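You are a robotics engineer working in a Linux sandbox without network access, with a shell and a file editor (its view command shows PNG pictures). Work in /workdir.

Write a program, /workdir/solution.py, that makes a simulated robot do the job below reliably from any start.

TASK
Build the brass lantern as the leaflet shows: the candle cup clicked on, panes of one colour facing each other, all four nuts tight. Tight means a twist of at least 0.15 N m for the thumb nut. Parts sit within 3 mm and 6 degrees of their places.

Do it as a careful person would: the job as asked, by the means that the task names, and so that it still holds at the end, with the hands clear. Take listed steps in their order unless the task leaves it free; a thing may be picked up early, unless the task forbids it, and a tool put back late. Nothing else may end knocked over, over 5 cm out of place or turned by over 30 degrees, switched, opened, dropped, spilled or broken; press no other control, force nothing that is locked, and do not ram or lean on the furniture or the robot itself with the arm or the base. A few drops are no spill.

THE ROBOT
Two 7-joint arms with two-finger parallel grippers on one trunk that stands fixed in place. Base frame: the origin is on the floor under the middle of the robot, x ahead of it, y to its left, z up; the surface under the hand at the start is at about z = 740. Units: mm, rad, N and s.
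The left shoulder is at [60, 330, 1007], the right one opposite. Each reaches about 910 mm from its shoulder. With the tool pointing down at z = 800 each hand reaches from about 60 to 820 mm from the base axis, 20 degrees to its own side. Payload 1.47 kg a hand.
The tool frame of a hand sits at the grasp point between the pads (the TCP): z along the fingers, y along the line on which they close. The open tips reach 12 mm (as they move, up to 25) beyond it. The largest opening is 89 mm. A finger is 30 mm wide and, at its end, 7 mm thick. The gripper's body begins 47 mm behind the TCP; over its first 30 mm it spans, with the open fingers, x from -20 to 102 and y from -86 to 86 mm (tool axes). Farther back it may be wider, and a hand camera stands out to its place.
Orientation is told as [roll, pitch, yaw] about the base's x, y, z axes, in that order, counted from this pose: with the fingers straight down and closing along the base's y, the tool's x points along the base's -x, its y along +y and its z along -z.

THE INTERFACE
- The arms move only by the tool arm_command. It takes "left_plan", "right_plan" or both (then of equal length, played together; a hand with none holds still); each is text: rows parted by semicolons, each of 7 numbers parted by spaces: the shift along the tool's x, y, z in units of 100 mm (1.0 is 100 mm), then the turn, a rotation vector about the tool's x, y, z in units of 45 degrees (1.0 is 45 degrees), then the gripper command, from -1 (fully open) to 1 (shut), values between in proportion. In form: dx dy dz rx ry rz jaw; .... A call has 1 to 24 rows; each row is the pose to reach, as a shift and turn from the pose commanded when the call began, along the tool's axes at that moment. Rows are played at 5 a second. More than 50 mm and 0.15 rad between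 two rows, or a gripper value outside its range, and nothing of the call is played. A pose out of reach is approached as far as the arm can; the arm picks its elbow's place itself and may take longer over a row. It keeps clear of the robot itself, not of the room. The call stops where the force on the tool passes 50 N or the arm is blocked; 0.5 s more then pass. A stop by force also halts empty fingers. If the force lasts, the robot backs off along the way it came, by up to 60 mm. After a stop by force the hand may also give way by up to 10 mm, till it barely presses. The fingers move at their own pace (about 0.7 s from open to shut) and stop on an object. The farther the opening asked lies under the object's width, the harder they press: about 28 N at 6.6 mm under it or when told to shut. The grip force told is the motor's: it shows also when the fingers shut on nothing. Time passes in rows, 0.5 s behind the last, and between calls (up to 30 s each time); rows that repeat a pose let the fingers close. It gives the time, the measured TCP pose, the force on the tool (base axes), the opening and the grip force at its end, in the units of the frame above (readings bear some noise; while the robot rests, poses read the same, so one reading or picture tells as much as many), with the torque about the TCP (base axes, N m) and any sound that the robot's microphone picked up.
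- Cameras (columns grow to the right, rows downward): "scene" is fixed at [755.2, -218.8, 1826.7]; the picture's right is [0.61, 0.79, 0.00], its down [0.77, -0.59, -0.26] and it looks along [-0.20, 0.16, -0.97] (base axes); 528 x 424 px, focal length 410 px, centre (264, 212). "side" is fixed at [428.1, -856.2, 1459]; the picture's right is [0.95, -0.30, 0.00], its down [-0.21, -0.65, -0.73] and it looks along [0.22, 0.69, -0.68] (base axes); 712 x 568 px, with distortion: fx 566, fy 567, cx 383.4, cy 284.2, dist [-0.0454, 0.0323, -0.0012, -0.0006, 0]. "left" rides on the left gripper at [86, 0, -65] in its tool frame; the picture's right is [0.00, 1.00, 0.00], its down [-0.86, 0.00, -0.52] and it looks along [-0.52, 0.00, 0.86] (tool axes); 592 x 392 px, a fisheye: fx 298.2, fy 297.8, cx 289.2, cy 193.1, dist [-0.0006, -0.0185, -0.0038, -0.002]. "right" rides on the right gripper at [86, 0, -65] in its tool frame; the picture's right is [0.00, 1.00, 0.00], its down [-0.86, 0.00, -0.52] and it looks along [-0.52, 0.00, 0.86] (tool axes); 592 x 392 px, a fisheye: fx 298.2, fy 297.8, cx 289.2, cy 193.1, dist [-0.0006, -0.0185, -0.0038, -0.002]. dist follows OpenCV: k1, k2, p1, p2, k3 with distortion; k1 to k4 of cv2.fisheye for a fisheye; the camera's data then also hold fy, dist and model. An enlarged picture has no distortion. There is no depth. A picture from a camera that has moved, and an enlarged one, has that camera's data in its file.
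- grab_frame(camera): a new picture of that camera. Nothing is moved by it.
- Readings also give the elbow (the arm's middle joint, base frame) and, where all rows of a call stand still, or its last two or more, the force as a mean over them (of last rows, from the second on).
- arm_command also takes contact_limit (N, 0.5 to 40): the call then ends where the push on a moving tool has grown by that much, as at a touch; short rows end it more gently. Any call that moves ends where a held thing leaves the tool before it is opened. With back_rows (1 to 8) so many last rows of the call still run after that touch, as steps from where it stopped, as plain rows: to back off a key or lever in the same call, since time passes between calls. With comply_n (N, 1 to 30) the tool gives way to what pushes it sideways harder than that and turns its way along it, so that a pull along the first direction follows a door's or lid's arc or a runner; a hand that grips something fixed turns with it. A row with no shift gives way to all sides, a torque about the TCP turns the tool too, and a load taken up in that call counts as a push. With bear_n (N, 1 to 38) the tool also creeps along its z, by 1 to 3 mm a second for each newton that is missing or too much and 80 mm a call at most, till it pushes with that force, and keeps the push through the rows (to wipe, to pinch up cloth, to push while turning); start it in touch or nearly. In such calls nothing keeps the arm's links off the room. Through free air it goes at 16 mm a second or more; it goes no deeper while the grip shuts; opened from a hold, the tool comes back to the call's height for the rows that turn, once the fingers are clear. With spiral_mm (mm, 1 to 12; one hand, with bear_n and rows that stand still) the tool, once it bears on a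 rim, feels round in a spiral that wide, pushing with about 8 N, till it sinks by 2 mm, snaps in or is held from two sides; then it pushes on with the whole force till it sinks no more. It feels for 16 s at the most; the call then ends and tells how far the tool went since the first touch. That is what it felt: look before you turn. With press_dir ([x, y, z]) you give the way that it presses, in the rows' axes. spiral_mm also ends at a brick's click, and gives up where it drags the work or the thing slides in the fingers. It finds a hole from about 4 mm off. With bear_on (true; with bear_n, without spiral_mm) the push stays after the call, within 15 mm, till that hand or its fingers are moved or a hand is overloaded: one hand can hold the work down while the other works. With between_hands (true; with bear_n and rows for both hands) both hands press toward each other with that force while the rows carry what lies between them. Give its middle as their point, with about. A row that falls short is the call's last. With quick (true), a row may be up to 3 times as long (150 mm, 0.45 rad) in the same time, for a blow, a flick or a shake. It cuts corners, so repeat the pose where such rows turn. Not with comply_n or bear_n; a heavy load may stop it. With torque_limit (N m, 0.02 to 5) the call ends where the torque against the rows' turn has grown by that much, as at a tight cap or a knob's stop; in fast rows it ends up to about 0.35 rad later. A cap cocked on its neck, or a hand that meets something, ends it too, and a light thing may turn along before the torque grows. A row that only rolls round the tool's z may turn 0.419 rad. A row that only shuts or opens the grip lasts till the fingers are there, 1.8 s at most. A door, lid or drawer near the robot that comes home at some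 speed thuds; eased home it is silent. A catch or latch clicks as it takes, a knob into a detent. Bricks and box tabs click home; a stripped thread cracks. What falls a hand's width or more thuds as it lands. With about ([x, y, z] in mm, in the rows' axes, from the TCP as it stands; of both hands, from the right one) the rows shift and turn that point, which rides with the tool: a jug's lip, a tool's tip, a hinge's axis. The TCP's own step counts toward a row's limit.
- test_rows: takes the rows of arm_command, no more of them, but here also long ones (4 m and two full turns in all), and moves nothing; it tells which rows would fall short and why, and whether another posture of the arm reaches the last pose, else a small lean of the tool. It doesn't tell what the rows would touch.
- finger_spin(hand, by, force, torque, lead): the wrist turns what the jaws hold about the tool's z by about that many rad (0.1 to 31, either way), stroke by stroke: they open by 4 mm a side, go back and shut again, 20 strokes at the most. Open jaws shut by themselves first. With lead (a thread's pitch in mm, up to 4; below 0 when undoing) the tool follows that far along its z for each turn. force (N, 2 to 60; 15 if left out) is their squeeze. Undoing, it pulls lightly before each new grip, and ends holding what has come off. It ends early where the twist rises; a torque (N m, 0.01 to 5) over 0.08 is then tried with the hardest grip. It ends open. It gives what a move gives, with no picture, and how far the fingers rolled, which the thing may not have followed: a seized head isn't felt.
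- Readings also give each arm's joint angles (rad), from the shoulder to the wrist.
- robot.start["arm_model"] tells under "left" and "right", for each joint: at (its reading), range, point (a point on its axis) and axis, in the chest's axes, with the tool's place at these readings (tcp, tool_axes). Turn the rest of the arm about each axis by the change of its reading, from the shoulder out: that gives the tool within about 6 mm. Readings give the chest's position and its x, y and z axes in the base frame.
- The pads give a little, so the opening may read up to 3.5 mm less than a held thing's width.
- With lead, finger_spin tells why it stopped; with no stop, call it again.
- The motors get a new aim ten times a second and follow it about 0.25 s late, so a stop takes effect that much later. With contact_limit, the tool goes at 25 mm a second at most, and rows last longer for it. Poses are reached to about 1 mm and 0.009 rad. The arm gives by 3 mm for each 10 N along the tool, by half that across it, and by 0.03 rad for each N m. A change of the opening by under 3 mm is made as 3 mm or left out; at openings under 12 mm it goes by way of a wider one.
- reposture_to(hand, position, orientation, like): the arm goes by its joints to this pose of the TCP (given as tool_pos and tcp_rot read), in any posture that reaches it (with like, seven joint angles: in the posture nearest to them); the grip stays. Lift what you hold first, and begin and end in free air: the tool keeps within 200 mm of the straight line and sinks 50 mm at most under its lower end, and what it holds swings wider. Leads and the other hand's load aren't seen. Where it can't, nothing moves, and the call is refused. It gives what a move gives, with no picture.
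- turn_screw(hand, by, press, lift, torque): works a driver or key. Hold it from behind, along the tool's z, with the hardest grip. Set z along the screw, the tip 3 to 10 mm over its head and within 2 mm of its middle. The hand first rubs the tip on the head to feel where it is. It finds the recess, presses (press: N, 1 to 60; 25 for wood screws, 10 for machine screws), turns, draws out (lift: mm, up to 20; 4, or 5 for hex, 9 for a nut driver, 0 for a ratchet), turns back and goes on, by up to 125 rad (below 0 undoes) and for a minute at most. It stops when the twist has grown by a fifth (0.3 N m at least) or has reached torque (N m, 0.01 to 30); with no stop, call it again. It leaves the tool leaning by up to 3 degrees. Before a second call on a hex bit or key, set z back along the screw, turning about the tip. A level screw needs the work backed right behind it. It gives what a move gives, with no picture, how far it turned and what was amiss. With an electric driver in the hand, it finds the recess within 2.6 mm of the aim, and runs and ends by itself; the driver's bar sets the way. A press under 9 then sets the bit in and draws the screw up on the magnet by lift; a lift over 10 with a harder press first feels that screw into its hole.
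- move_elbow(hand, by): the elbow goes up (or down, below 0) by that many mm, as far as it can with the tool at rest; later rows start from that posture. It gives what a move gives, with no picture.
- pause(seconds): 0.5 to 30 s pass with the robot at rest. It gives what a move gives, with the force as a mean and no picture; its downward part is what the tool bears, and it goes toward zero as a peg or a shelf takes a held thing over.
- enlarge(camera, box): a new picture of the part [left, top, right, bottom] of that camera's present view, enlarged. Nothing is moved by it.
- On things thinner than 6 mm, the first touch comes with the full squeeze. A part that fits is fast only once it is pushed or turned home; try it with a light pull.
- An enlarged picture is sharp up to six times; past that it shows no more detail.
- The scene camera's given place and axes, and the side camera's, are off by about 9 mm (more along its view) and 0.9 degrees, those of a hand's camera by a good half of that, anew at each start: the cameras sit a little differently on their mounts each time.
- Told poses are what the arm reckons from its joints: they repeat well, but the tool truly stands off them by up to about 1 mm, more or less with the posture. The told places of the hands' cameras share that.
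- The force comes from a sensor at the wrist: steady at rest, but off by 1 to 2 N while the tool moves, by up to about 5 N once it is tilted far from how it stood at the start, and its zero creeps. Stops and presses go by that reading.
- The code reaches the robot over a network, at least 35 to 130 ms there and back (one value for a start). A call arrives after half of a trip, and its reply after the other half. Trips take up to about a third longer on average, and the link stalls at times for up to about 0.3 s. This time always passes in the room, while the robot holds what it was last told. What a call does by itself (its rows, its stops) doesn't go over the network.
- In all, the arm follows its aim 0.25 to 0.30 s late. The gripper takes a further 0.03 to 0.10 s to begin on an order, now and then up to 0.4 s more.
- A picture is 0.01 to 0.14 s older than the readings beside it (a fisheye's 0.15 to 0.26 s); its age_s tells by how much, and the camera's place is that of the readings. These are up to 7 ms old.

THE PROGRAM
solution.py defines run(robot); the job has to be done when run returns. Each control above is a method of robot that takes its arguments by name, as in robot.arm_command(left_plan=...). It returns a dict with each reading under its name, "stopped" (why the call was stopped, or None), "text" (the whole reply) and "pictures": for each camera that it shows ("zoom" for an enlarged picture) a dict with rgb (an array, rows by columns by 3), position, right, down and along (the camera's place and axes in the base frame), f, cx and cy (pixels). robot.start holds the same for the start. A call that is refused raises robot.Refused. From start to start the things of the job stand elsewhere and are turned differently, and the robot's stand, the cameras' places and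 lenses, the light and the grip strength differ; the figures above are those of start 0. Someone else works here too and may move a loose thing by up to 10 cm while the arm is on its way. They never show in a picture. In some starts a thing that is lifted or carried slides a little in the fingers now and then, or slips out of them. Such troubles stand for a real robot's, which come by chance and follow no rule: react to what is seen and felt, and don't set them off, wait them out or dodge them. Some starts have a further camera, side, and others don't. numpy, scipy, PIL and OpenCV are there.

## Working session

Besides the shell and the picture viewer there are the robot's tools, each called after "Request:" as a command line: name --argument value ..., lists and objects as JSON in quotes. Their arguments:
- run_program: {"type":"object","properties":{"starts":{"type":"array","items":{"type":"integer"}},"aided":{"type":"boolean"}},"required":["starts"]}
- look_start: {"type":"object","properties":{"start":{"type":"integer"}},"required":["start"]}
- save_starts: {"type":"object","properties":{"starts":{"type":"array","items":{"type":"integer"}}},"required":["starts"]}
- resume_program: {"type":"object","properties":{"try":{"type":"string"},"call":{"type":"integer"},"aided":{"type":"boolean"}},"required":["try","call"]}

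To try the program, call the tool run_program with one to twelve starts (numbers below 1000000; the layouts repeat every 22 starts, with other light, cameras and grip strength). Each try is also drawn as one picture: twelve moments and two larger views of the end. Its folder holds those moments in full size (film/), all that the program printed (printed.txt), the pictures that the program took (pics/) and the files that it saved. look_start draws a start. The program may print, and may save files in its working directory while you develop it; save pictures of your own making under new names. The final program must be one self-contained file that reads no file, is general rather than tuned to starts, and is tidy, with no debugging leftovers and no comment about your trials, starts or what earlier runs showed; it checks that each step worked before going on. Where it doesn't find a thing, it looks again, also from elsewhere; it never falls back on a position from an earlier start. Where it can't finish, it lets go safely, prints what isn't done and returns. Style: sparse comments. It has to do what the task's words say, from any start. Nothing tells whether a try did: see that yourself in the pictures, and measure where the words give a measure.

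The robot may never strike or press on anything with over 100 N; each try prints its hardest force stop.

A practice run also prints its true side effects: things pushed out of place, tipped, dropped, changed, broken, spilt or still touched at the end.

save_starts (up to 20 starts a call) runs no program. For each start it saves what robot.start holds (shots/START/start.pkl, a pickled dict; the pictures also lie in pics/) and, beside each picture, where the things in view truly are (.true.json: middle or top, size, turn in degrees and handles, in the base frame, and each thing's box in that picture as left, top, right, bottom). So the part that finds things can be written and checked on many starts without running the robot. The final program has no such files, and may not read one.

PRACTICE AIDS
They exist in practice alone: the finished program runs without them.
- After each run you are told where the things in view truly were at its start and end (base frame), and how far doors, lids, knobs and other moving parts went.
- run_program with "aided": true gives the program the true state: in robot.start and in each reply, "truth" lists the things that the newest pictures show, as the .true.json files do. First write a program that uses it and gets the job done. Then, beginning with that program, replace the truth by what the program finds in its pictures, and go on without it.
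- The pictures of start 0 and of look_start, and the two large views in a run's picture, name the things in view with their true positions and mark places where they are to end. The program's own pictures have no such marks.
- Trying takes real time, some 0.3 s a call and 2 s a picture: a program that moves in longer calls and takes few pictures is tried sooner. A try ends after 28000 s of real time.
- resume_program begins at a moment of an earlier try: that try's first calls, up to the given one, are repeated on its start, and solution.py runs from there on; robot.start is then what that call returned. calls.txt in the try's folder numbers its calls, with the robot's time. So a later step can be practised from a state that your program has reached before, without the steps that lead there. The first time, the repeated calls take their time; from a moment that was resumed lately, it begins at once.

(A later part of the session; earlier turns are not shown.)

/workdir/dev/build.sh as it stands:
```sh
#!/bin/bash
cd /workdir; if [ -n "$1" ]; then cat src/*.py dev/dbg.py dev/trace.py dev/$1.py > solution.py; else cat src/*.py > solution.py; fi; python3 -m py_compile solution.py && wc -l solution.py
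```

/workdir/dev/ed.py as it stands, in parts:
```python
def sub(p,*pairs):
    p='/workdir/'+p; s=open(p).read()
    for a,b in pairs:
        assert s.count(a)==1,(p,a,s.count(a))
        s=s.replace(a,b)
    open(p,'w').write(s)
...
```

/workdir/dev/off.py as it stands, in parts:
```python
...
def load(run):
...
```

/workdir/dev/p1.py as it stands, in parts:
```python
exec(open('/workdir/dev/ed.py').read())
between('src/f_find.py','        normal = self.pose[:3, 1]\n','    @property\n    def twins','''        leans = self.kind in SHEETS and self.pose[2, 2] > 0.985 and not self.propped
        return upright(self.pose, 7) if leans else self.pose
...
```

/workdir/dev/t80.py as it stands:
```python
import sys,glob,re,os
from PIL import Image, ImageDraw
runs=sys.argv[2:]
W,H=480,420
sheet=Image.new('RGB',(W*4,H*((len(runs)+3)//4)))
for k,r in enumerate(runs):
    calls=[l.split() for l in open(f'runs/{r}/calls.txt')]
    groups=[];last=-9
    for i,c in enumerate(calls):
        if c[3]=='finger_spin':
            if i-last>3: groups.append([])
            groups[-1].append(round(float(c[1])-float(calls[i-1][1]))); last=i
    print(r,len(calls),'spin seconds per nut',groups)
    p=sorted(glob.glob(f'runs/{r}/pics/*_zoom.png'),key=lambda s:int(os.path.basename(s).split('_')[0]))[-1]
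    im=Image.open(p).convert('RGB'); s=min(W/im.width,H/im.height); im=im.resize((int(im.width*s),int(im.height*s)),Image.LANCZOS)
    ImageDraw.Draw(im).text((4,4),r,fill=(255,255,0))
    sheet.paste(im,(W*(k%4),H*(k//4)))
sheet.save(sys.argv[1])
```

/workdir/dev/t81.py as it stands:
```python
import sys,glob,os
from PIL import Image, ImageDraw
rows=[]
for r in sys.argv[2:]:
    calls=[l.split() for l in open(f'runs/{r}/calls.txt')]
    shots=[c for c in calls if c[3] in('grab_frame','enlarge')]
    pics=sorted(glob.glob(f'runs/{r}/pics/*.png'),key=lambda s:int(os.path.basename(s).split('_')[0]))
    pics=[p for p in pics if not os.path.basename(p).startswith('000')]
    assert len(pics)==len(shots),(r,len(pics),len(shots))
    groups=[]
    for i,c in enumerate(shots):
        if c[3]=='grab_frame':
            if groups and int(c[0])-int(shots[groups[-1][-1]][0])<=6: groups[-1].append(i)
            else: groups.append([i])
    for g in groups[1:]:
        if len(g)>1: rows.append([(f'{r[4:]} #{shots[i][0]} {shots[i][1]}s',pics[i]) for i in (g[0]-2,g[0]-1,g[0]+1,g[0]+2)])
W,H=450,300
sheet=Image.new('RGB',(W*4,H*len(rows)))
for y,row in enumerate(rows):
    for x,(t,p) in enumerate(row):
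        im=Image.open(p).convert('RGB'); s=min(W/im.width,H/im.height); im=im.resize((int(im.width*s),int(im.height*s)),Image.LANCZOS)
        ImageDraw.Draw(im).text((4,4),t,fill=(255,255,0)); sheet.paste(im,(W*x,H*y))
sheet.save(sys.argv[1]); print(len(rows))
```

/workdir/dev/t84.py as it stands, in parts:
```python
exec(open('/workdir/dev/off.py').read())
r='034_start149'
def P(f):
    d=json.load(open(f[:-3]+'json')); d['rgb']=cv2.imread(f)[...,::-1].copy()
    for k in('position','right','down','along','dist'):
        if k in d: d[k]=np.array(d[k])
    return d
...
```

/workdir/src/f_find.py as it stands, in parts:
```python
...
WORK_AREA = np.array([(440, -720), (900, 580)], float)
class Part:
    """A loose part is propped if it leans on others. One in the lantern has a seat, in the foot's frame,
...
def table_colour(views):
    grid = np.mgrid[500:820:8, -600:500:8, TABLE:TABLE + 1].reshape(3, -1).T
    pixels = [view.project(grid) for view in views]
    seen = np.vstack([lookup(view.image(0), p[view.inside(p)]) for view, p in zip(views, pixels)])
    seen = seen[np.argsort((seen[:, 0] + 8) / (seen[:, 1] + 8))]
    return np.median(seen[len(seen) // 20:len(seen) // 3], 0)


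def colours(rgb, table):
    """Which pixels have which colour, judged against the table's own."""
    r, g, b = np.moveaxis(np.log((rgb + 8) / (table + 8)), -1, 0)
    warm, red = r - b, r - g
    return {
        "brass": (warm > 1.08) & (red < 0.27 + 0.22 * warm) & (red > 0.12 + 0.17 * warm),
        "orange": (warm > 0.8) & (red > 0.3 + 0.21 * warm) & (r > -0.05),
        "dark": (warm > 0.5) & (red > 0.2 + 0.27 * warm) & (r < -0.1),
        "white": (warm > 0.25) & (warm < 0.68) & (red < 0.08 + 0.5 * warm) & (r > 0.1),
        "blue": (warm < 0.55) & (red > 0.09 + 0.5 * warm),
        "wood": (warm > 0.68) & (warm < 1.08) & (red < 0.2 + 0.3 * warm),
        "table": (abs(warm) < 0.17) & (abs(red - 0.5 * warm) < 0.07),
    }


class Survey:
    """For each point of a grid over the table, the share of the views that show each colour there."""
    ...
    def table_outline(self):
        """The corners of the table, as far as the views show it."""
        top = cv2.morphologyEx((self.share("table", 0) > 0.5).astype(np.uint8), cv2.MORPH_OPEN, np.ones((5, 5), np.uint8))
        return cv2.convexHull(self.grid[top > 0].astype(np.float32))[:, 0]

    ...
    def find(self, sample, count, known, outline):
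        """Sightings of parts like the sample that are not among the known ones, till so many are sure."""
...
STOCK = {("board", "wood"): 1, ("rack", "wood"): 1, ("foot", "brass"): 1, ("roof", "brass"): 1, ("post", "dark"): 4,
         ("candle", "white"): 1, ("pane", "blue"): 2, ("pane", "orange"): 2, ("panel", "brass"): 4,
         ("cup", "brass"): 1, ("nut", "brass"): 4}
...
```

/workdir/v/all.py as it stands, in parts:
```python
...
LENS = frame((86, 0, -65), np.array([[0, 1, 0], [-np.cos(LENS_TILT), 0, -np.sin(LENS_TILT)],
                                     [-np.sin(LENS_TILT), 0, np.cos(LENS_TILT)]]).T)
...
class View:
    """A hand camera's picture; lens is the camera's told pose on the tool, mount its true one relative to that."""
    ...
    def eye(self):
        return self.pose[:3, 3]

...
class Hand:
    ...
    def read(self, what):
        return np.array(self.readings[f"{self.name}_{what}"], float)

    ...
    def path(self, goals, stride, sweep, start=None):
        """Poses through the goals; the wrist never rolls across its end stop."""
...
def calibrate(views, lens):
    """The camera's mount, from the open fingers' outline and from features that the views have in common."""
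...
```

View /workdir/v/mask2.png

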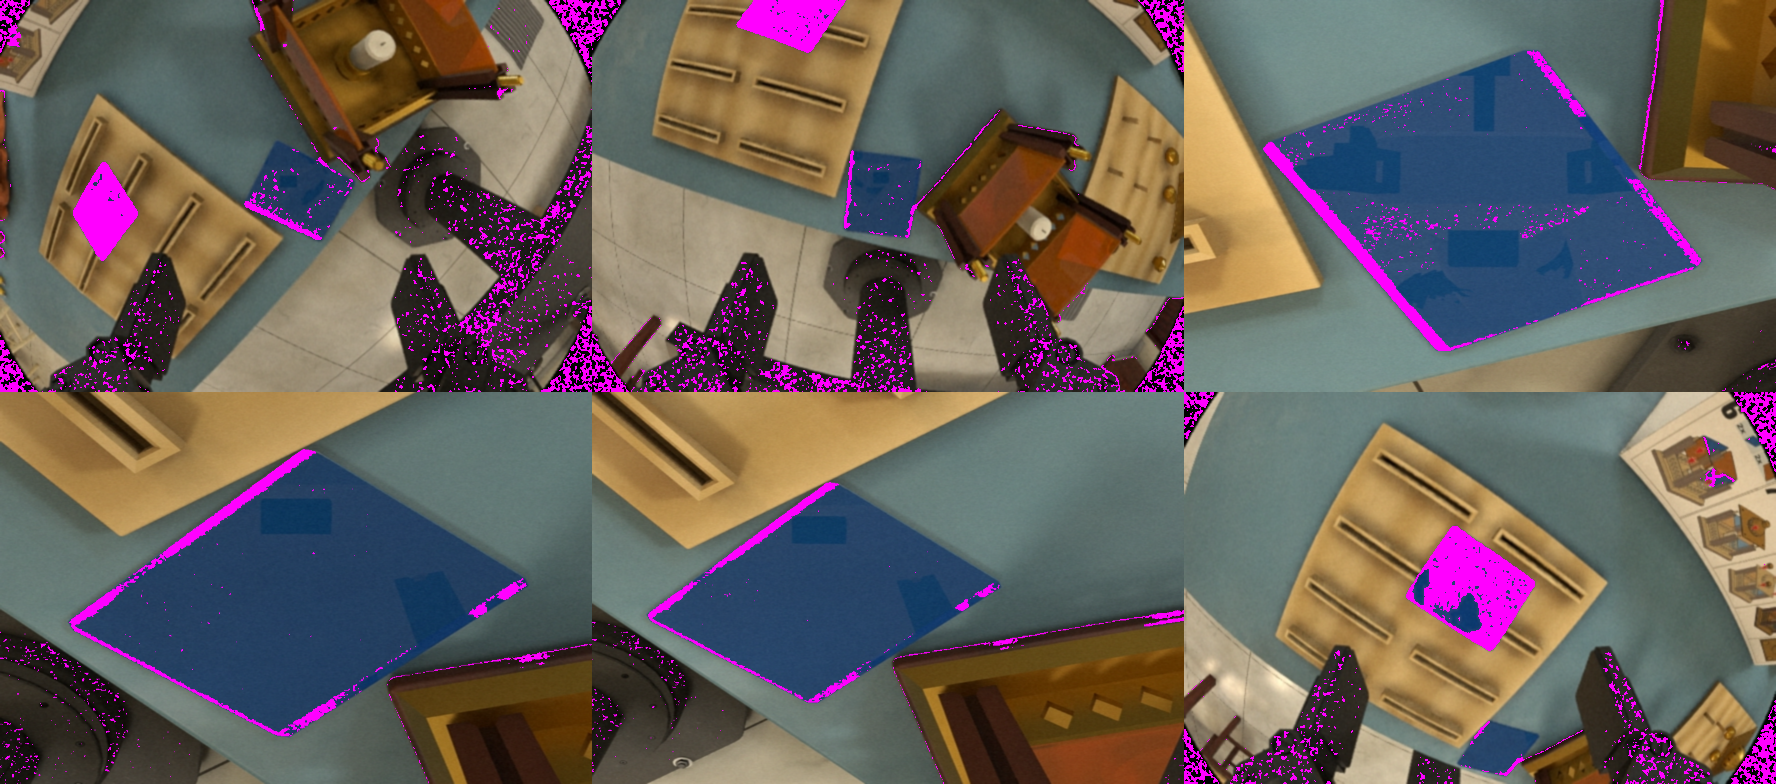

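```bash
cd /workdir; python3 - <<'E'
import sys; sys.path.insert(0,'dev')
from ed import sub
sub('src/f_find.py',
("""    warm, red = r - b, r - g
""","""    warm, red = r - b, r - g
    lit_post = (warm > 0.65) & (warm < 1.1) & (red > 0.27 + 0.27 * warm) & (r < 0.4)
"""),
("""(red > 0.2 + 0.27 * warm) & (r < -0.1),""","""(red > 0.2 + 0.27 * warm) & (r < -0.1) | lit_post,"""),
("""(warm < 0.55) & (red > 0.09 + 0.5 * warm),""","""(warm < 0.55) & (red > 0.09 + 0.5 * warm) | (warm < -0.4),"""))
E
diff -r src src_v033
cat > dev/t85.py <<'E'
exec(open('/workdir/dev/off.py').read())
def P(f):
    d=json.load(open(f[:-3]+'json')); d['rgb']=cv2.imread(f)[...,::-1].copy()
    for k in('position','right','down','along','dist'):
        if k in d: d[k]=np.array(d[k])
    return d
ns={}; exec(''.join(open(f).read() for f in sorted(glob.glob('/workdir/src_v033/*.py'))),ns); new,old=colours,ns['colours']
for r in sys.argv[1:]:
    views=[]
    for name,n in(('left',5),('right',6)):
        own=[View(P(f),LENS,np.eye(4)) for f in sorted(glob.glob(f'/workdir/runs/{r}/pics/*_{name}.png'))[1:n+1]]
        m=calibrate(own,LENS)
        for v in own: v.pose=v.told@m
        t=table_colour(own)
        for v in own: v.table=t
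        views+=own
    res=[]
    for colours in (old,new):
        s=Survey(views,WORK_AREA); outline=s.table_outline(); known=[]
        for sort in list(STOCK)[:8]:
            if sort[0] in('roof','candle'): continue
            known+=s.find(Part(*sort),STOCK[sort],known,outline)[:STOCK[sort]]
        res.append([p for p in known if p.kind in('post','pane')])
    d=max(min(norm(p.middle-q.middle) for q in res[0] if q.colour==p.colour) for p in res[1])
    print(r,[len(x) for x in res],'max shift %.1f'%d,'min score',[[round(float(min(p.score for p in x if p.colour==c)),2) for x in res] for c in('dark','blue','orange')],flush=True)
E
export OMP_NUM_THREADS=1 OPENBLAS_NUM_THREADS=1
(timeout 170 python3 dev/t85.py $(ls runs | grep ^033_) > v/a.txt 2>&1 &  timeout 170 python3 dev/t85.py $(ls runs | grep ^034_) > v/b.txt 2>&1; wait); cat v/a.txt v/b.txt; python3 dev/t82.py | grep score; python3 dev/t84.py | grep -v "^\[" | cut -c1-14 | tr '\n' ' '
```

```text
diff -r src/f_find.py src_v033/f_find.py
118d117
<     lit_post = (warm > 0.65) & (warm < 1.1) & (red > 0.27 + 0.27 * warm) & (r < 0.4)
122c121
<         "dark": (warm > 0.5) & (red > 0.2 + 0.27 * warm) & (r < -0.1) | lit_post,
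---
>         "dark": (warm > 0.5) & (red > 0.2 + 0.27 * warm) & (r < -0.1),
124c123
<         "blue": (warm < 0.55) & (red > 0.09 + 0.5 * warm) | (warm < -0.4),
---
>         "blue": (warm < 0.55) & (red > 0.09 + 0.5 * warm),
033_start138 [8, 8] max shift 0.2 min score [[0.76, 0.76], [0.81, 0.81], [0.72, 0.71]]
033_start139 [8, 8] max shift 0.3 min score [[0.76, 0.76], [0.73, 0.72], [0.65, 0.65]]
033_start140 [8, 8] max shift 0.1 min score [[0.79, 0.8], [0.74, 0.74], [0.61, 0.61]]
033_start141 [8, 8] max shift 0.4 min score [[0.77, 0.77], [0.71, 0.71], [0.57, 0.57]]
033_start142 [8, 8] max shift 1.0 min score [[0.68, 0.7], [0.75, 0.75], [0.66, 0.66]]
033_start143 [8, 8] max shift 0.3 min score [[0.75, 0.76], [0.77, 0.78], [0.69, 0.69]]
033_start20 [8, 8] max shift 1.5 min score [[0.74, 0.74], [0.77, 0.77], [0.69, 0.69]]
033_start21 [8, 8] max shift 0.4 min score [[0.75, 0.75], [0.72, 0.74], [0.62, 0.62]]
034_start144 [8, 8] max shift 0.3 min score [[0.78, 0.78], [0.77, 0.77], [0.69, 0.69]]
034_start145 [8, 8] max shift 1.0 min score [[0.75, 0.75], [0.8, 0.8], [0.68, 0.68]]
034_start146 [8, 8] max shift 1.2 min score [[0.74, 0.74], [0.79, 0.8], [0.71, 0.72]]
034_start147 [8, 8] max shift 0.3 min score [[0.77, 0.77], [0.76, 0.77], [0.66, 0.66]]
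034_start148 [8, 8] max shift 0.4 min score [[0.73, 0.74], [0.77, 0.76], [0.64, 0.64]]
034_start149 [8, 8] max shift 0.5 min score [[0.79, 0.78], [0.8, 0.79], [0.69, 0.69]]
034_start150 [8, 8] max shift 0.7 min score [[0.73, 0.73], [0.79, 0.8], [0.74, 0.74]]
034_start151 [8, 8] max shift 1.5 min score [[0.68, 0.73], [0.74, 0.74], [0.64, 0.64]]
['201_zoom', '203_zoom', '205_zoom'] score 0.5314026324749962 tint [np.float64(0.76), np.float64(0.7), np.float64(0.99)] [660.67634146 -80.12231798 748.55273904]
['526_zoom', '528_zoom', '530_zoom'] score 0.5449110434999697 tint [np.float64(0.78), np.float64(0.69), np.float64(0.97)] [660.59018649 -80.30362513 749.25867281]
table [ 91.847 score 0.570767    tint 0.81 r    tint 1.00 r    tint 1.00 r wide    tint 0.91 r    tint 1.00 r    tint 1.00 r    tint 1.00 r    tint 1.00 r    tint 0.96 r    tint 0.95 r    tint 0.85 r zoom    tint 1.00 r    tint 1.00 r    tint 0.91 r    tint 0.89 r 
```

View /workdir/v/end034.png

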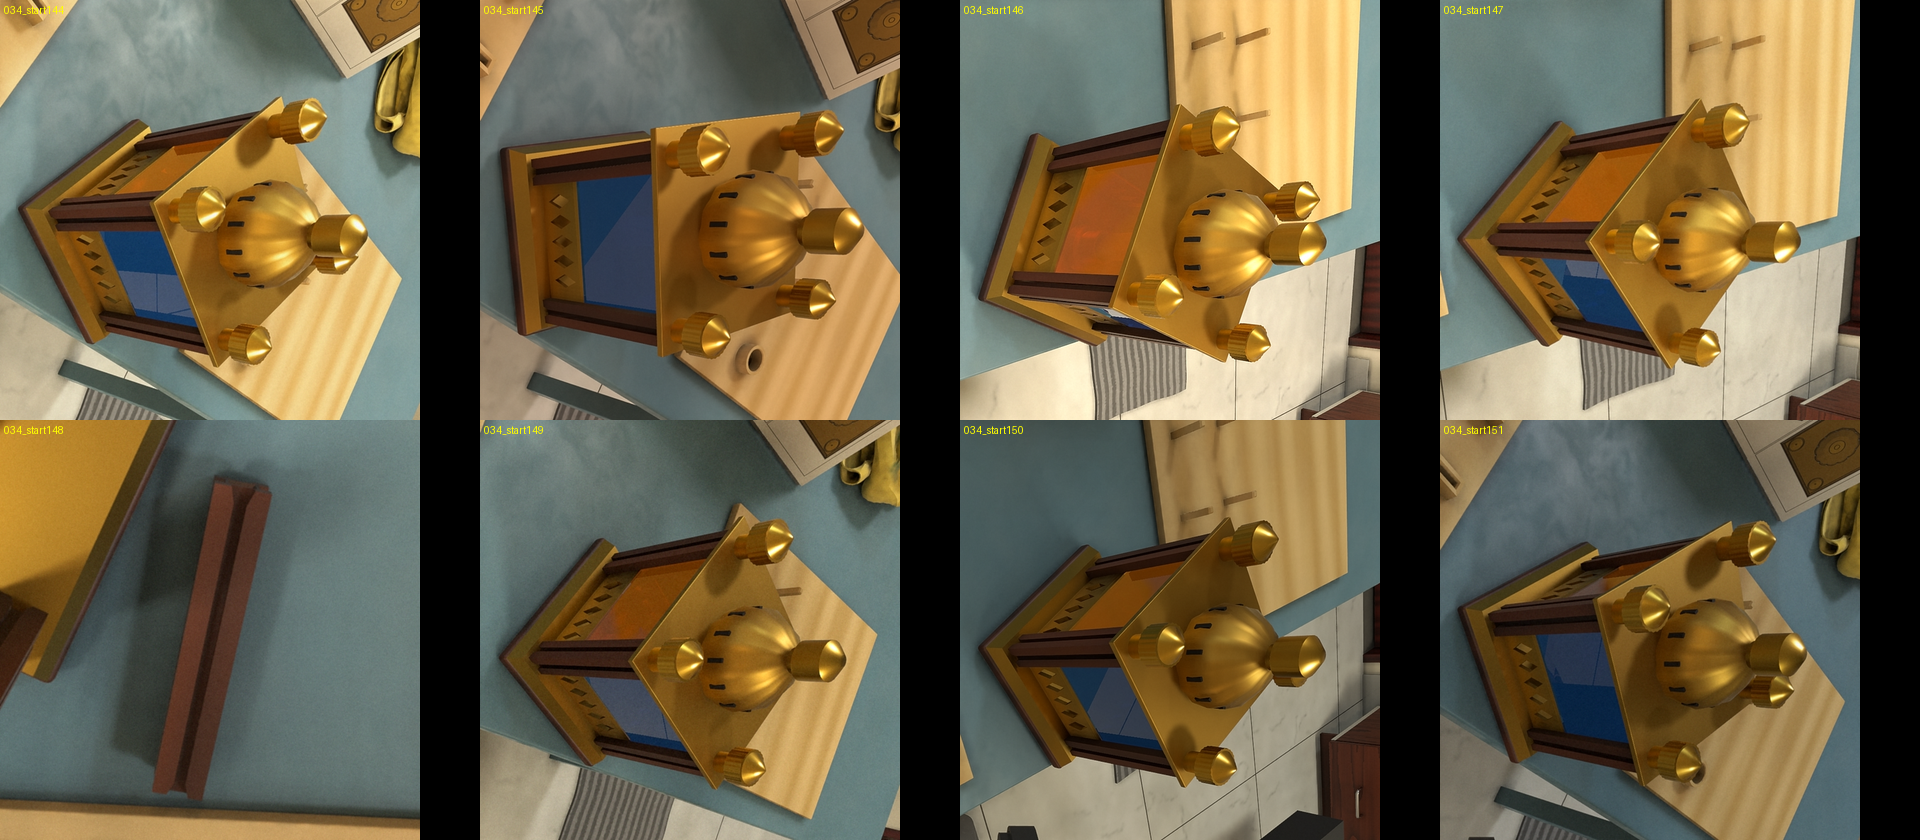

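```bash
cd /workdir; cp solution.py dev/solution_v033.py; dev/build.sh; cp -r src src_v035; diff solution.py dev/solution_v033.py; md5sum solution.py
```

```text
2357 solution.py
887d886
<     lit_post = (warm > 0.65) & (warm < 1.1) & (red > 0.27 + 0.27 * warm) & (r < 0.4)
891c890
<         "dark": (warm > 0.5) & (red > 0.2 + 0.27 * warm) & (r < -0.1) | lit_post,
---
>         "dark": (warm > 0.5) & (red > 0.2 + 0.27 * warm) & (r < -0.1),
893c892
<         "blue": (warm < 0.55) & (red > 0.09 + 0.5 * warm) | (warm < -0.4),
---
>         "blue": (warm < 0.55) & (red > 0.09 + 0.5 * warm),
d9a6409830ff353a0273d1f278728738  solution.py
```

Request:
run_program --starts '[148,152,153,154,155,156]' --aided false

```text
start 148: the program ran to its end; ended at 1914 s after 546 calls; force stops 0; side effects: none; picture: runs/035_start148/film.png
truly, at the start (base frame, mm): lantern foot middle [700.0, 18.0, 816.0], turned -2.0 degrees; short candle middle [607.0, -152.0, 779.0], turned 89.0 degrees; corner post middle [720.0, -243.0, 804.0], turned -90.0 degrees; pierced panel middle [545.0, 212.0, 767.0], turned -97.0 degrees; orange pane middle [557.0, 331.0, 785.0], turned -97.0 degrees; corner post middle [720.0, -177.0, 804.0], turned -90.0 degrees; pierced panel middle [610.0, 204.0, 767.0], turned -97.0 degrees; blue pane middle [626.0, 323.0, 785.0], turned -97.0 degrees; corner post middle [650.0, -177.0, 804.0], turned -90.0 degrees; pierced panel middle [676.0, 196.0, 767.0], turned -97.0 degrees; orange pane middle [688.0, 316.0, 785.0], turned -97.0 degrees; corner post middle [650.0, -243.0, 804.0], turned -90.0 degrees; pierced panel middle [741.0, 189.0, 767.0], turned -97.0 degrees; blue pane middle [754.0, 308.0, 785.0], turned -97.0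 degrees; domed roof middle [749.0, -455.0, 786.0], turned 38.0 degrees; candle cup middle [530.0, -180.0, 762.0], turned 21.0 degrees
truly, at the end (base frame, mm): lantern foot middle [572.0, -8.0, 816.0], turned -24.0 degrees; short candle middle [573.0, -8.0, 806.0], turned 140.0 degrees; corner post middle [547.0, 58.0, 819.0], turned -23.0 degrees; pierced panel middle [592.0, 38.0, 782.0], turned -24.0 degrees; orange pane middle [527.0, 13.0, 836.0], turned 66.0 degrees; corner post middle [507.0, -33.0, 819.0], turned -23.0 degrees; pierced panel middle [527.0, 13.0, 782.0], turned -114.0 degrees; blue pane middle [593.0, 38.0, 836.0], turned 156.0 degrees; corner post middle [598.0, -74.0, 819.0], turned -24.0 degrees; pierced panel middle [553.0, -54.0, 782.0], turned -24.0 degrees; orange pane middle [618.0, -28.0, 836.0], turned 66.0 degrees; corner post middle [638.0, 18.0, 819.0], turned -24.0 degrees; pierced panel middle [618.0, -27.0, 782.0], turned -114.0 degrees; blue pane middle [552.0, -53.0, 836.0], turned 156.0 degrees; domed roof middle [573.0, -8.0, 911.0], turned 66.0 degrees; candle cup middle [572.0, -8.0, 778.0], turned 118.0 degrees
The lantern is built.

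start 152: the program ran to its end; ended at 2033 s after 545 calls; force stops 0; side effects: none; picture: runs/035_start152/film.png
truly, at the start (base frame, mm): lantern foot middle [713.0, 94.0, 816.0], turned -107.0 degrees; short candle middle [581.0, -153.0, 779.0], turned -116.0 degrees; corner post middle [720.0, -143.0, 804.0], turned -90.0 degrees; pierced panel middle [536.0, 312.0, 767.0], turned -91.0 degrees; orange pane middle [537.0, 432.0, 785.0], turned -91.0 degrees; corner post middle [720.0, -77.0, 804.0], turned -90.0 degrees; pierced panel middle [602.0, 311.0, 767.0], turned -91.0 degrees; blue pane middle [606.0, 430.0, 785.0], turned -91.0 degrees; corner post middle [650.0, -77.0, 804.0], turned -90.0 degrees; pierced panel middle [668.0, 309.0, 767.0], turned -91.0 degrees; orange pane middle [669.0, 429.0, 785.0], turned -91.0 degrees; corner post middle [650.0, -143.0, 804.0], turned -90.0 degrees; pierced panel middle [734.0, 308.0, 767.0], turned -91.0 degrees; blue pane middle [735.0, 428.0, 785.0], turned -91.0 degrees; domed roof middle [685.0, -285.0, 786.0], turned -90.0 degrees; candle cup middle [533.0, -85.0, 762.0], turned 48.0 degrees
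truly, at the end (base frame, mm): lantern foot middle [565.0, 74.0, 816.0], turned -109.0 degrees; short candle middle [565.0, 74.0, 806.0], turned -113.0 degrees; corner post middle [502.0, 43.0, 819.0], turned -19.0 degrees; pierced panel middle [518.0, 90.0, 782.0], turned -108.0 degrees; orange pane middle [549.0, 27.0, 836.0], turned 161.0 degrees; corner post middle [597.0, 11.0, 819.0], turned -18.0 degrees; pierced panel middle [549.0, 27.0, 782.0], turned -19.0 degrees; blue pane middle [518.0, 91.0, 836.0], turned 71.0 degrees; corner post middle [629.0, 106.0, 819.0], turned -110.0 degrees; pierced panel middle [612.0, 59.0, 782.0], turned -109.0 degrees; orange pane middle [581.0, 122.0, 836.0], turned 161.0 degrees; corner post middle [534.0, 138.0, 819.0], turned -19.0 degrees; pierced panel middle [581.0, 122.0, 782.0], turned -19.0 degrees; blue pane middle [613.0, 59.0, 836.0], turned 71.0 degrees; domed roof middle [565.0, 75.0, 911.0], turned -19.0 degrees; candle cup middle [565.0, 74.0, 778.0], turned 61.0 degrees
The lantern is built.

start 153: the program ran to its end; ended at 1830 s after 546 calls; force stops 0; side effects: none; picture: runs/035_start153/film.png
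truly, at the start (base frame, mm): lantern foot middle [679.0, 3.0, 816.0], turned 147.0 degrees; short candle middle [608.0, -214.0, 779.0], turned -102.0 degrees; corner post middle [734.0, -228.0, 804.0], turned -89.0 degrees; pierced panel middle [549.0, 184.0, 767.0], turned -82.0 degrees; orange pane middle [531.0, 302.0, 785.0], turned -82.0 degrees; corner post middle [733.0, -162.0, 804.0], turned -89.0 degrees; pierced panel middle [614.0, 193.0, 767.0], turned -82.0 degrees; blue pane middle [600.0, 312.0, 785.0], turned -82.0 degrees; corner post middle [663.0, -162.0, 804.0], turned -89.0 degrees; pierced panel middle [680.0, 202.0, 767.0], turned -82.0 degrees; orange pane middle [662.0, 320.0, 785.0], turned -82.0 degrees; corner post middle [664.0, -228.0, 804.0], turned -89.0 degrees; pierced panel middle [745.0, 211.0, 767.0], turned -82.0 degrees; blue pane middle [727.0, 329.0, 785.0], turned -82.0 degrees; domed roof middle [722.0, -463.0, 785.0], turned -70.0 degrees; candle cup middle [573.0, -166.0, 762.0], turned -89.0 degrees
truly, at the end (base frame, mm): lantern foot middle [570.0, 0.0, 816.0], turned 144.0 degrees; short candle middle [570.0, -1.0, 806.0], turned -78.0 degrees; corner post middle [500.0, -12.0, 819.0], turned -39.0 degrees; pierced panel middle [529.0, 28.0, 782.0], turned -126.0 degrees; orange pane middle [540.0, -41.0, 836.0], turned -36.0 degrees; corner post middle [581.0, -70.0, 819.0], turned -36.0 degrees; pierced panel middle [540.0, -41.0, 782.0], turned -36.0 degrees; blue pane middle [529.0, 29.0, 836.0], turned 54.0 degrees; corner post middle [640.0, 11.0, 819.0], turned -35.0 degrees; pierced panel middle [610.0, -30.0, 782.0], turned 54.0 degrees; orange pane middle [598.0, 40.0, 836.0], turned -36.0 degrees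; corner post middle [558.0, 69.0, 819.0], turned -36.0 degrees; pierced panel middle [599.0, 40.0, 782.0], turned -36.0 degrees; blue pane middle [611.0, -30.0, 836.0], turned 54.0 degrees; domed roof middle [570.0, -1.0, 911.0], turned -36.0 degrees; candle cup middle [570.0, 0.0, 778.0], turned -81.0 degrees
The lantern is built.

start 154: the program ran to its end; ended at 1796 s after 565 calls; force stops 0; side effects: none; picture: runs/035_start154/film.png
truly, at the start (base frame, mm): lantern foot middle [699.0, -69.0, 816.0], turned 142.0 degrees; short candle middle [612.0, -229.0, 779.0], turned 161.0 degrees; corner post middle [720.0, -293.0, 804.0], turned -90.0 degrees; pierced panel middle [552.0, 132.0, 767.0], turned -84.0 degrees; orange pane middle [537.0, 251.0, 785.0], turned -84.0 degrees; corner post middle [720.0, -227.0, 804.0], turned -90.0 degrees; pierced panel middle [617.0, 139.0, 767.0], turned -84.0 degrees; blue pane middle [606.0, 259.0, 785.0], turned -84.0 degrees; corner post middle [650.0, -227.0, 804.0], turned -90.0 degrees; pierced panel middle [683.0, 146.0, 767.0], turned -84.0 degrees; orange pane middle [668.0, 265.0, 785.0], turned -84.0 degrees; corner post middle [650.0, -293.0, 804.0], turned -90.0 degrees; pierced panel middle [748.0, 154.0, 767.0], turned -84.0 degrees; blue pane middle [733.0, 273.0, 785.0], turned -84.0 degrees; domed roof middle [588.0, -437.0, 786.0], turned 176.0 degrees; candle cup middle [531.0, -258.0, 762.0], turned -16.0 degrees
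truly, at the end (base frame, mm): lantern foot middle [569.0, -37.0, 816.0], turned 139.0 degrees; short candle middle [569.0, -38.0, 806.0], turned -150.0 degrees; corner post middle [498.0, -42.0, 819.0], turned -43.0 degrees; pierced panel middle [531.0, -5.0, 782.0], turned -131.0 degrees; orange pane middle [535.0, -75.0, 836.0], turned -41.0 degrees; corner post middle [573.0, -108.0, 819.0], turned -41.0 degrees; pierced panel middle [535.0, -74.0, 782.0], turned -41.0 degrees; blue pane middle [532.0, -5.0, 836.0], turned 49.0 degrees; corner post middle [639.0, -33.0, 819.0], turned -41.0 degrees; pierced panel middle [607.0, -70.0, 782.0], turned -131.0 degrees; orange pane middle [601.0, 0.0, 836.0], turned -41.0 degrees; corner post middle [564.0, 33.0, 819.0], turned -41.0 degrees; pierced panel middle [602.0, 0.0, 782.0], turned -41.0 degrees; blue pane middle [606.0, -70.0, 836.0], turned 49.0 degrees; domed roof middle [569.0, -38.0, 911.0], turned -131.0 degrees; candle cup middle [569.0, -37.0, 778.0], turned 2.0 degrees
The lantern is built.

start 155: the program ran to its end; ended at 1868 s after 603 calls; force stops 0; side effects: none; picture: runs/035_start155/film.png
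truly, at the start (base frame, mm): lantern foot middle [692.0, -4.0, 816.0], turned 44.0 degrees; short candle middle [605.0, -163.0, 779.0], turned 134.0 degrees; corner post middle [720.0, -243.0, 804.0], turned -90.0 degrees; pierced panel middle [544.0, 196.0, 767.0], turned -93.0 degrees; orange pane middle [547.0, 316.0, 785.0], turned -93.0 degrees; corner post middle [720.0, -177.0, 804.0], turned -90.0 degrees; pierced panel middle [609.0, 193.0, 767.0], turned -93.0 degrees; blue pane middle [616.0, 313.0, 785.0], turned -93.0 degrees; corner post middle [650.0, -177.0, 804.0], turned -90.0 degrees; pierced panel middle [675.0, 190.0, 767.0], turned -93.0 degrees; orange pane middle [679.0, 310.0, 785.0], turned -93.0 degrees; corner post middle [650.0, -243.0, 804.0], turned -90.0 degrees; pierced panel middle [741.0, 187.0, 767.0], turned -93.0 degrees; blue pane middle [745.0, 307.0, 785.0], turned -93.0 degrees; domed roof middle [682.0, -357.0, 786.0], turned -113.0 degrees; candle cup middle [544.0, -155.0, 762.0], turned 163.0 degrees
truly, at the end (base frame, mm): lantern foot middle [568.0, -1.0, 816.0], turned 43.0 degrees; short candle middle [567.0, -1.0, 806.0], turned 162.0 degrees; corner post middle [497.0, 1.0, 819.0], turned -47.0 degrees; pierced panel middle [533.0, 35.0, 782.0], turned -137.0 degrees; orange pane middle [531.0, -35.0, 836.0], turned 133.0 degrees; corner post middle [565.0, -72.0, 819.0], turned -48.0 degrees; pierced panel middle [531.0, -36.0, 782.0], turned -47.0 degrees; blue pane middle [533.0, 35.0, 836.0], turned -137.0 degrees; corner post middle [638.0, -4.0, 819.0], turned -47.0 degrees; pierced panel middle [601.0, -38.0, 782.0], turned 43.0 degrees; orange pane middle [604.0, 33.0, 836.0], turned -47.0 degrees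; corner post middle [570.0, 70.0, 819.0], turned -47.0 degrees; pierced panel middle [604.0, 33.0, 782.0], turned -47.0 degrees; blue pane middle [601.0, -38.0, 836.0], turned -137.0 degrees; domed roof middle [568.0, 0.0, 911.0], turned -47.0 degrees; candle cup middle [568.0, -1.0, 778.0], turned 175.0 degrees
The lantern is built.

start 156: the program ran to its end; ended at 1919 s after 545 calls; force stops 0; side effects: none; picture: runs/035_start156/film.png
truly, at the start (base frame, mm): lantern foot middle [679.0, 33.0, 816.0], turned 89.0 degrees; short candle middle [685.0, -206.0, 779.0], turned 0.0 degrees; corner post middle [720.0, -193.0, 804.0], turned -90.0 degrees; pierced panel middle [539.0, 249.0, 767.0], turned -94.0 degrees; orange pane middle [546.0, 369.0, 785.0], turned -94.0 degrees; corner post middle [720.0, -127.0, 804.0], turned -90.0 degrees; pierced panel middle [605.0, 245.0, 767.0], turned -94.0 degrees; blue pane middle [615.0, 364.0, 785.0], turned -94.0 degrees; corner post middle [650.0, -127.0, 804.0], turned -90.0 degrees; pierced panel middle [671.0, 240.0, 767.0], turned -94.0 degrees; orange pane middle [677.0, 360.0, 785.0], turned -94.0 degrees; corner post middle [650.0, -193.0, 804.0], turned -90.0 degrees; pierced panel middle [737.0, 236.0, 767.0], turned -94.0 degrees; blue pane middle [743.0, 356.0, 785.0], turned -94.0 degrees; domed roof middle [686.0, -450.0, 784.0], turned -68.0 degrees; candle cup middle [560.0, -130.0, 762.0], turned -90.0 degrees
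truly, at the end (base frame, mm): lantern foot middle [569.0, 6.0, 816.0], turned 72.0 degrees; short candle middle [569.0, 6.0, 806.0], turned 57.0 degrees; corner post middle [505.0, -25.0, 819.0], turned -19.0 degrees; pierced panel middle [521.0, 22.0, 782.0], turned -109.0 degrees; orange pane middle [552.0, -41.0, 836.0], turned 162.0 degrees; corner post middle [600.0, -57.0, 819.0], turned -109.0 degrees; pierced panel middle [552.0, -41.0, 782.0], turned -18.0 degrees; blue pane middle [522.0, 22.0, 836.0], turned 71.0 degrees; corner post middle [632.0, 38.0, 819.0], turned -19.0 degrees; pierced panel middle [616.0, -9.0, 782.0], turned -109.0 degrees; orange pane middle [584.0, 53.0, 836.0], turned 161.0 degrees; corner post middle [537.0, 69.0, 819.0], turned -16.0 degrees; pierced panel middle [584.0, 54.0, 782.0], turned -18.0 degrees; blue pane middle [616.0, -10.0, 836.0], turned 72.0 degrees; domed roof middle [568.0, 6.0, 911.0], turned -18.0 degrees; candle cup middle [569.0, 6.0, 778.0], turned -64.0 degrees
The lantern is built.
```

```bash
cd /workdir; md5sum solution.py; wc -l solution.py; timeout 60 python3 dev/t80.py v/end035.png $(ls runs | grep ^035_) 2>&1 | tail -20; timeout 60 python3 dev/t81.py v/rec_f.png $(ls runs | grep ^035_) 2>&1 | tail -30
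```

```text
d9a6409830ff353a0273d1f278728738  solution.py
2357 solution.py
035_start148 546 spin seconds per nut [[62, 61, 38], [52, 59, 56], [61, 62, 54, 79], [60, 62, 38, 62]]
035_start152 545 spin seconds per nut [[61, 60, 65, 62, 20], [60, 61, 64], [61, 62, 78, 60, 44], [52, 61, 70]]
035_start153 546 spin seconds per nut [[59, 60, 38], [62, 61, 74, 84, 12], [60, 61, 45], [59, 61, 46]]
035_start154 565 spin seconds per nut [[61, 60, 41], [61, 60, 38], [61, 61, 37], [60, 62, 64, 49]]
035_start155 603 spin seconds per nut [[59, 61, 70], [60, 62, 45], [60, 61, 46], [60, 62, 38]]
035_start156 545 spin seconds per nut [[51, 60, 72, 66, 13], [61, 62, 68], [61, 61, 61, 70, 12], [60, 62, 46]]
6
```

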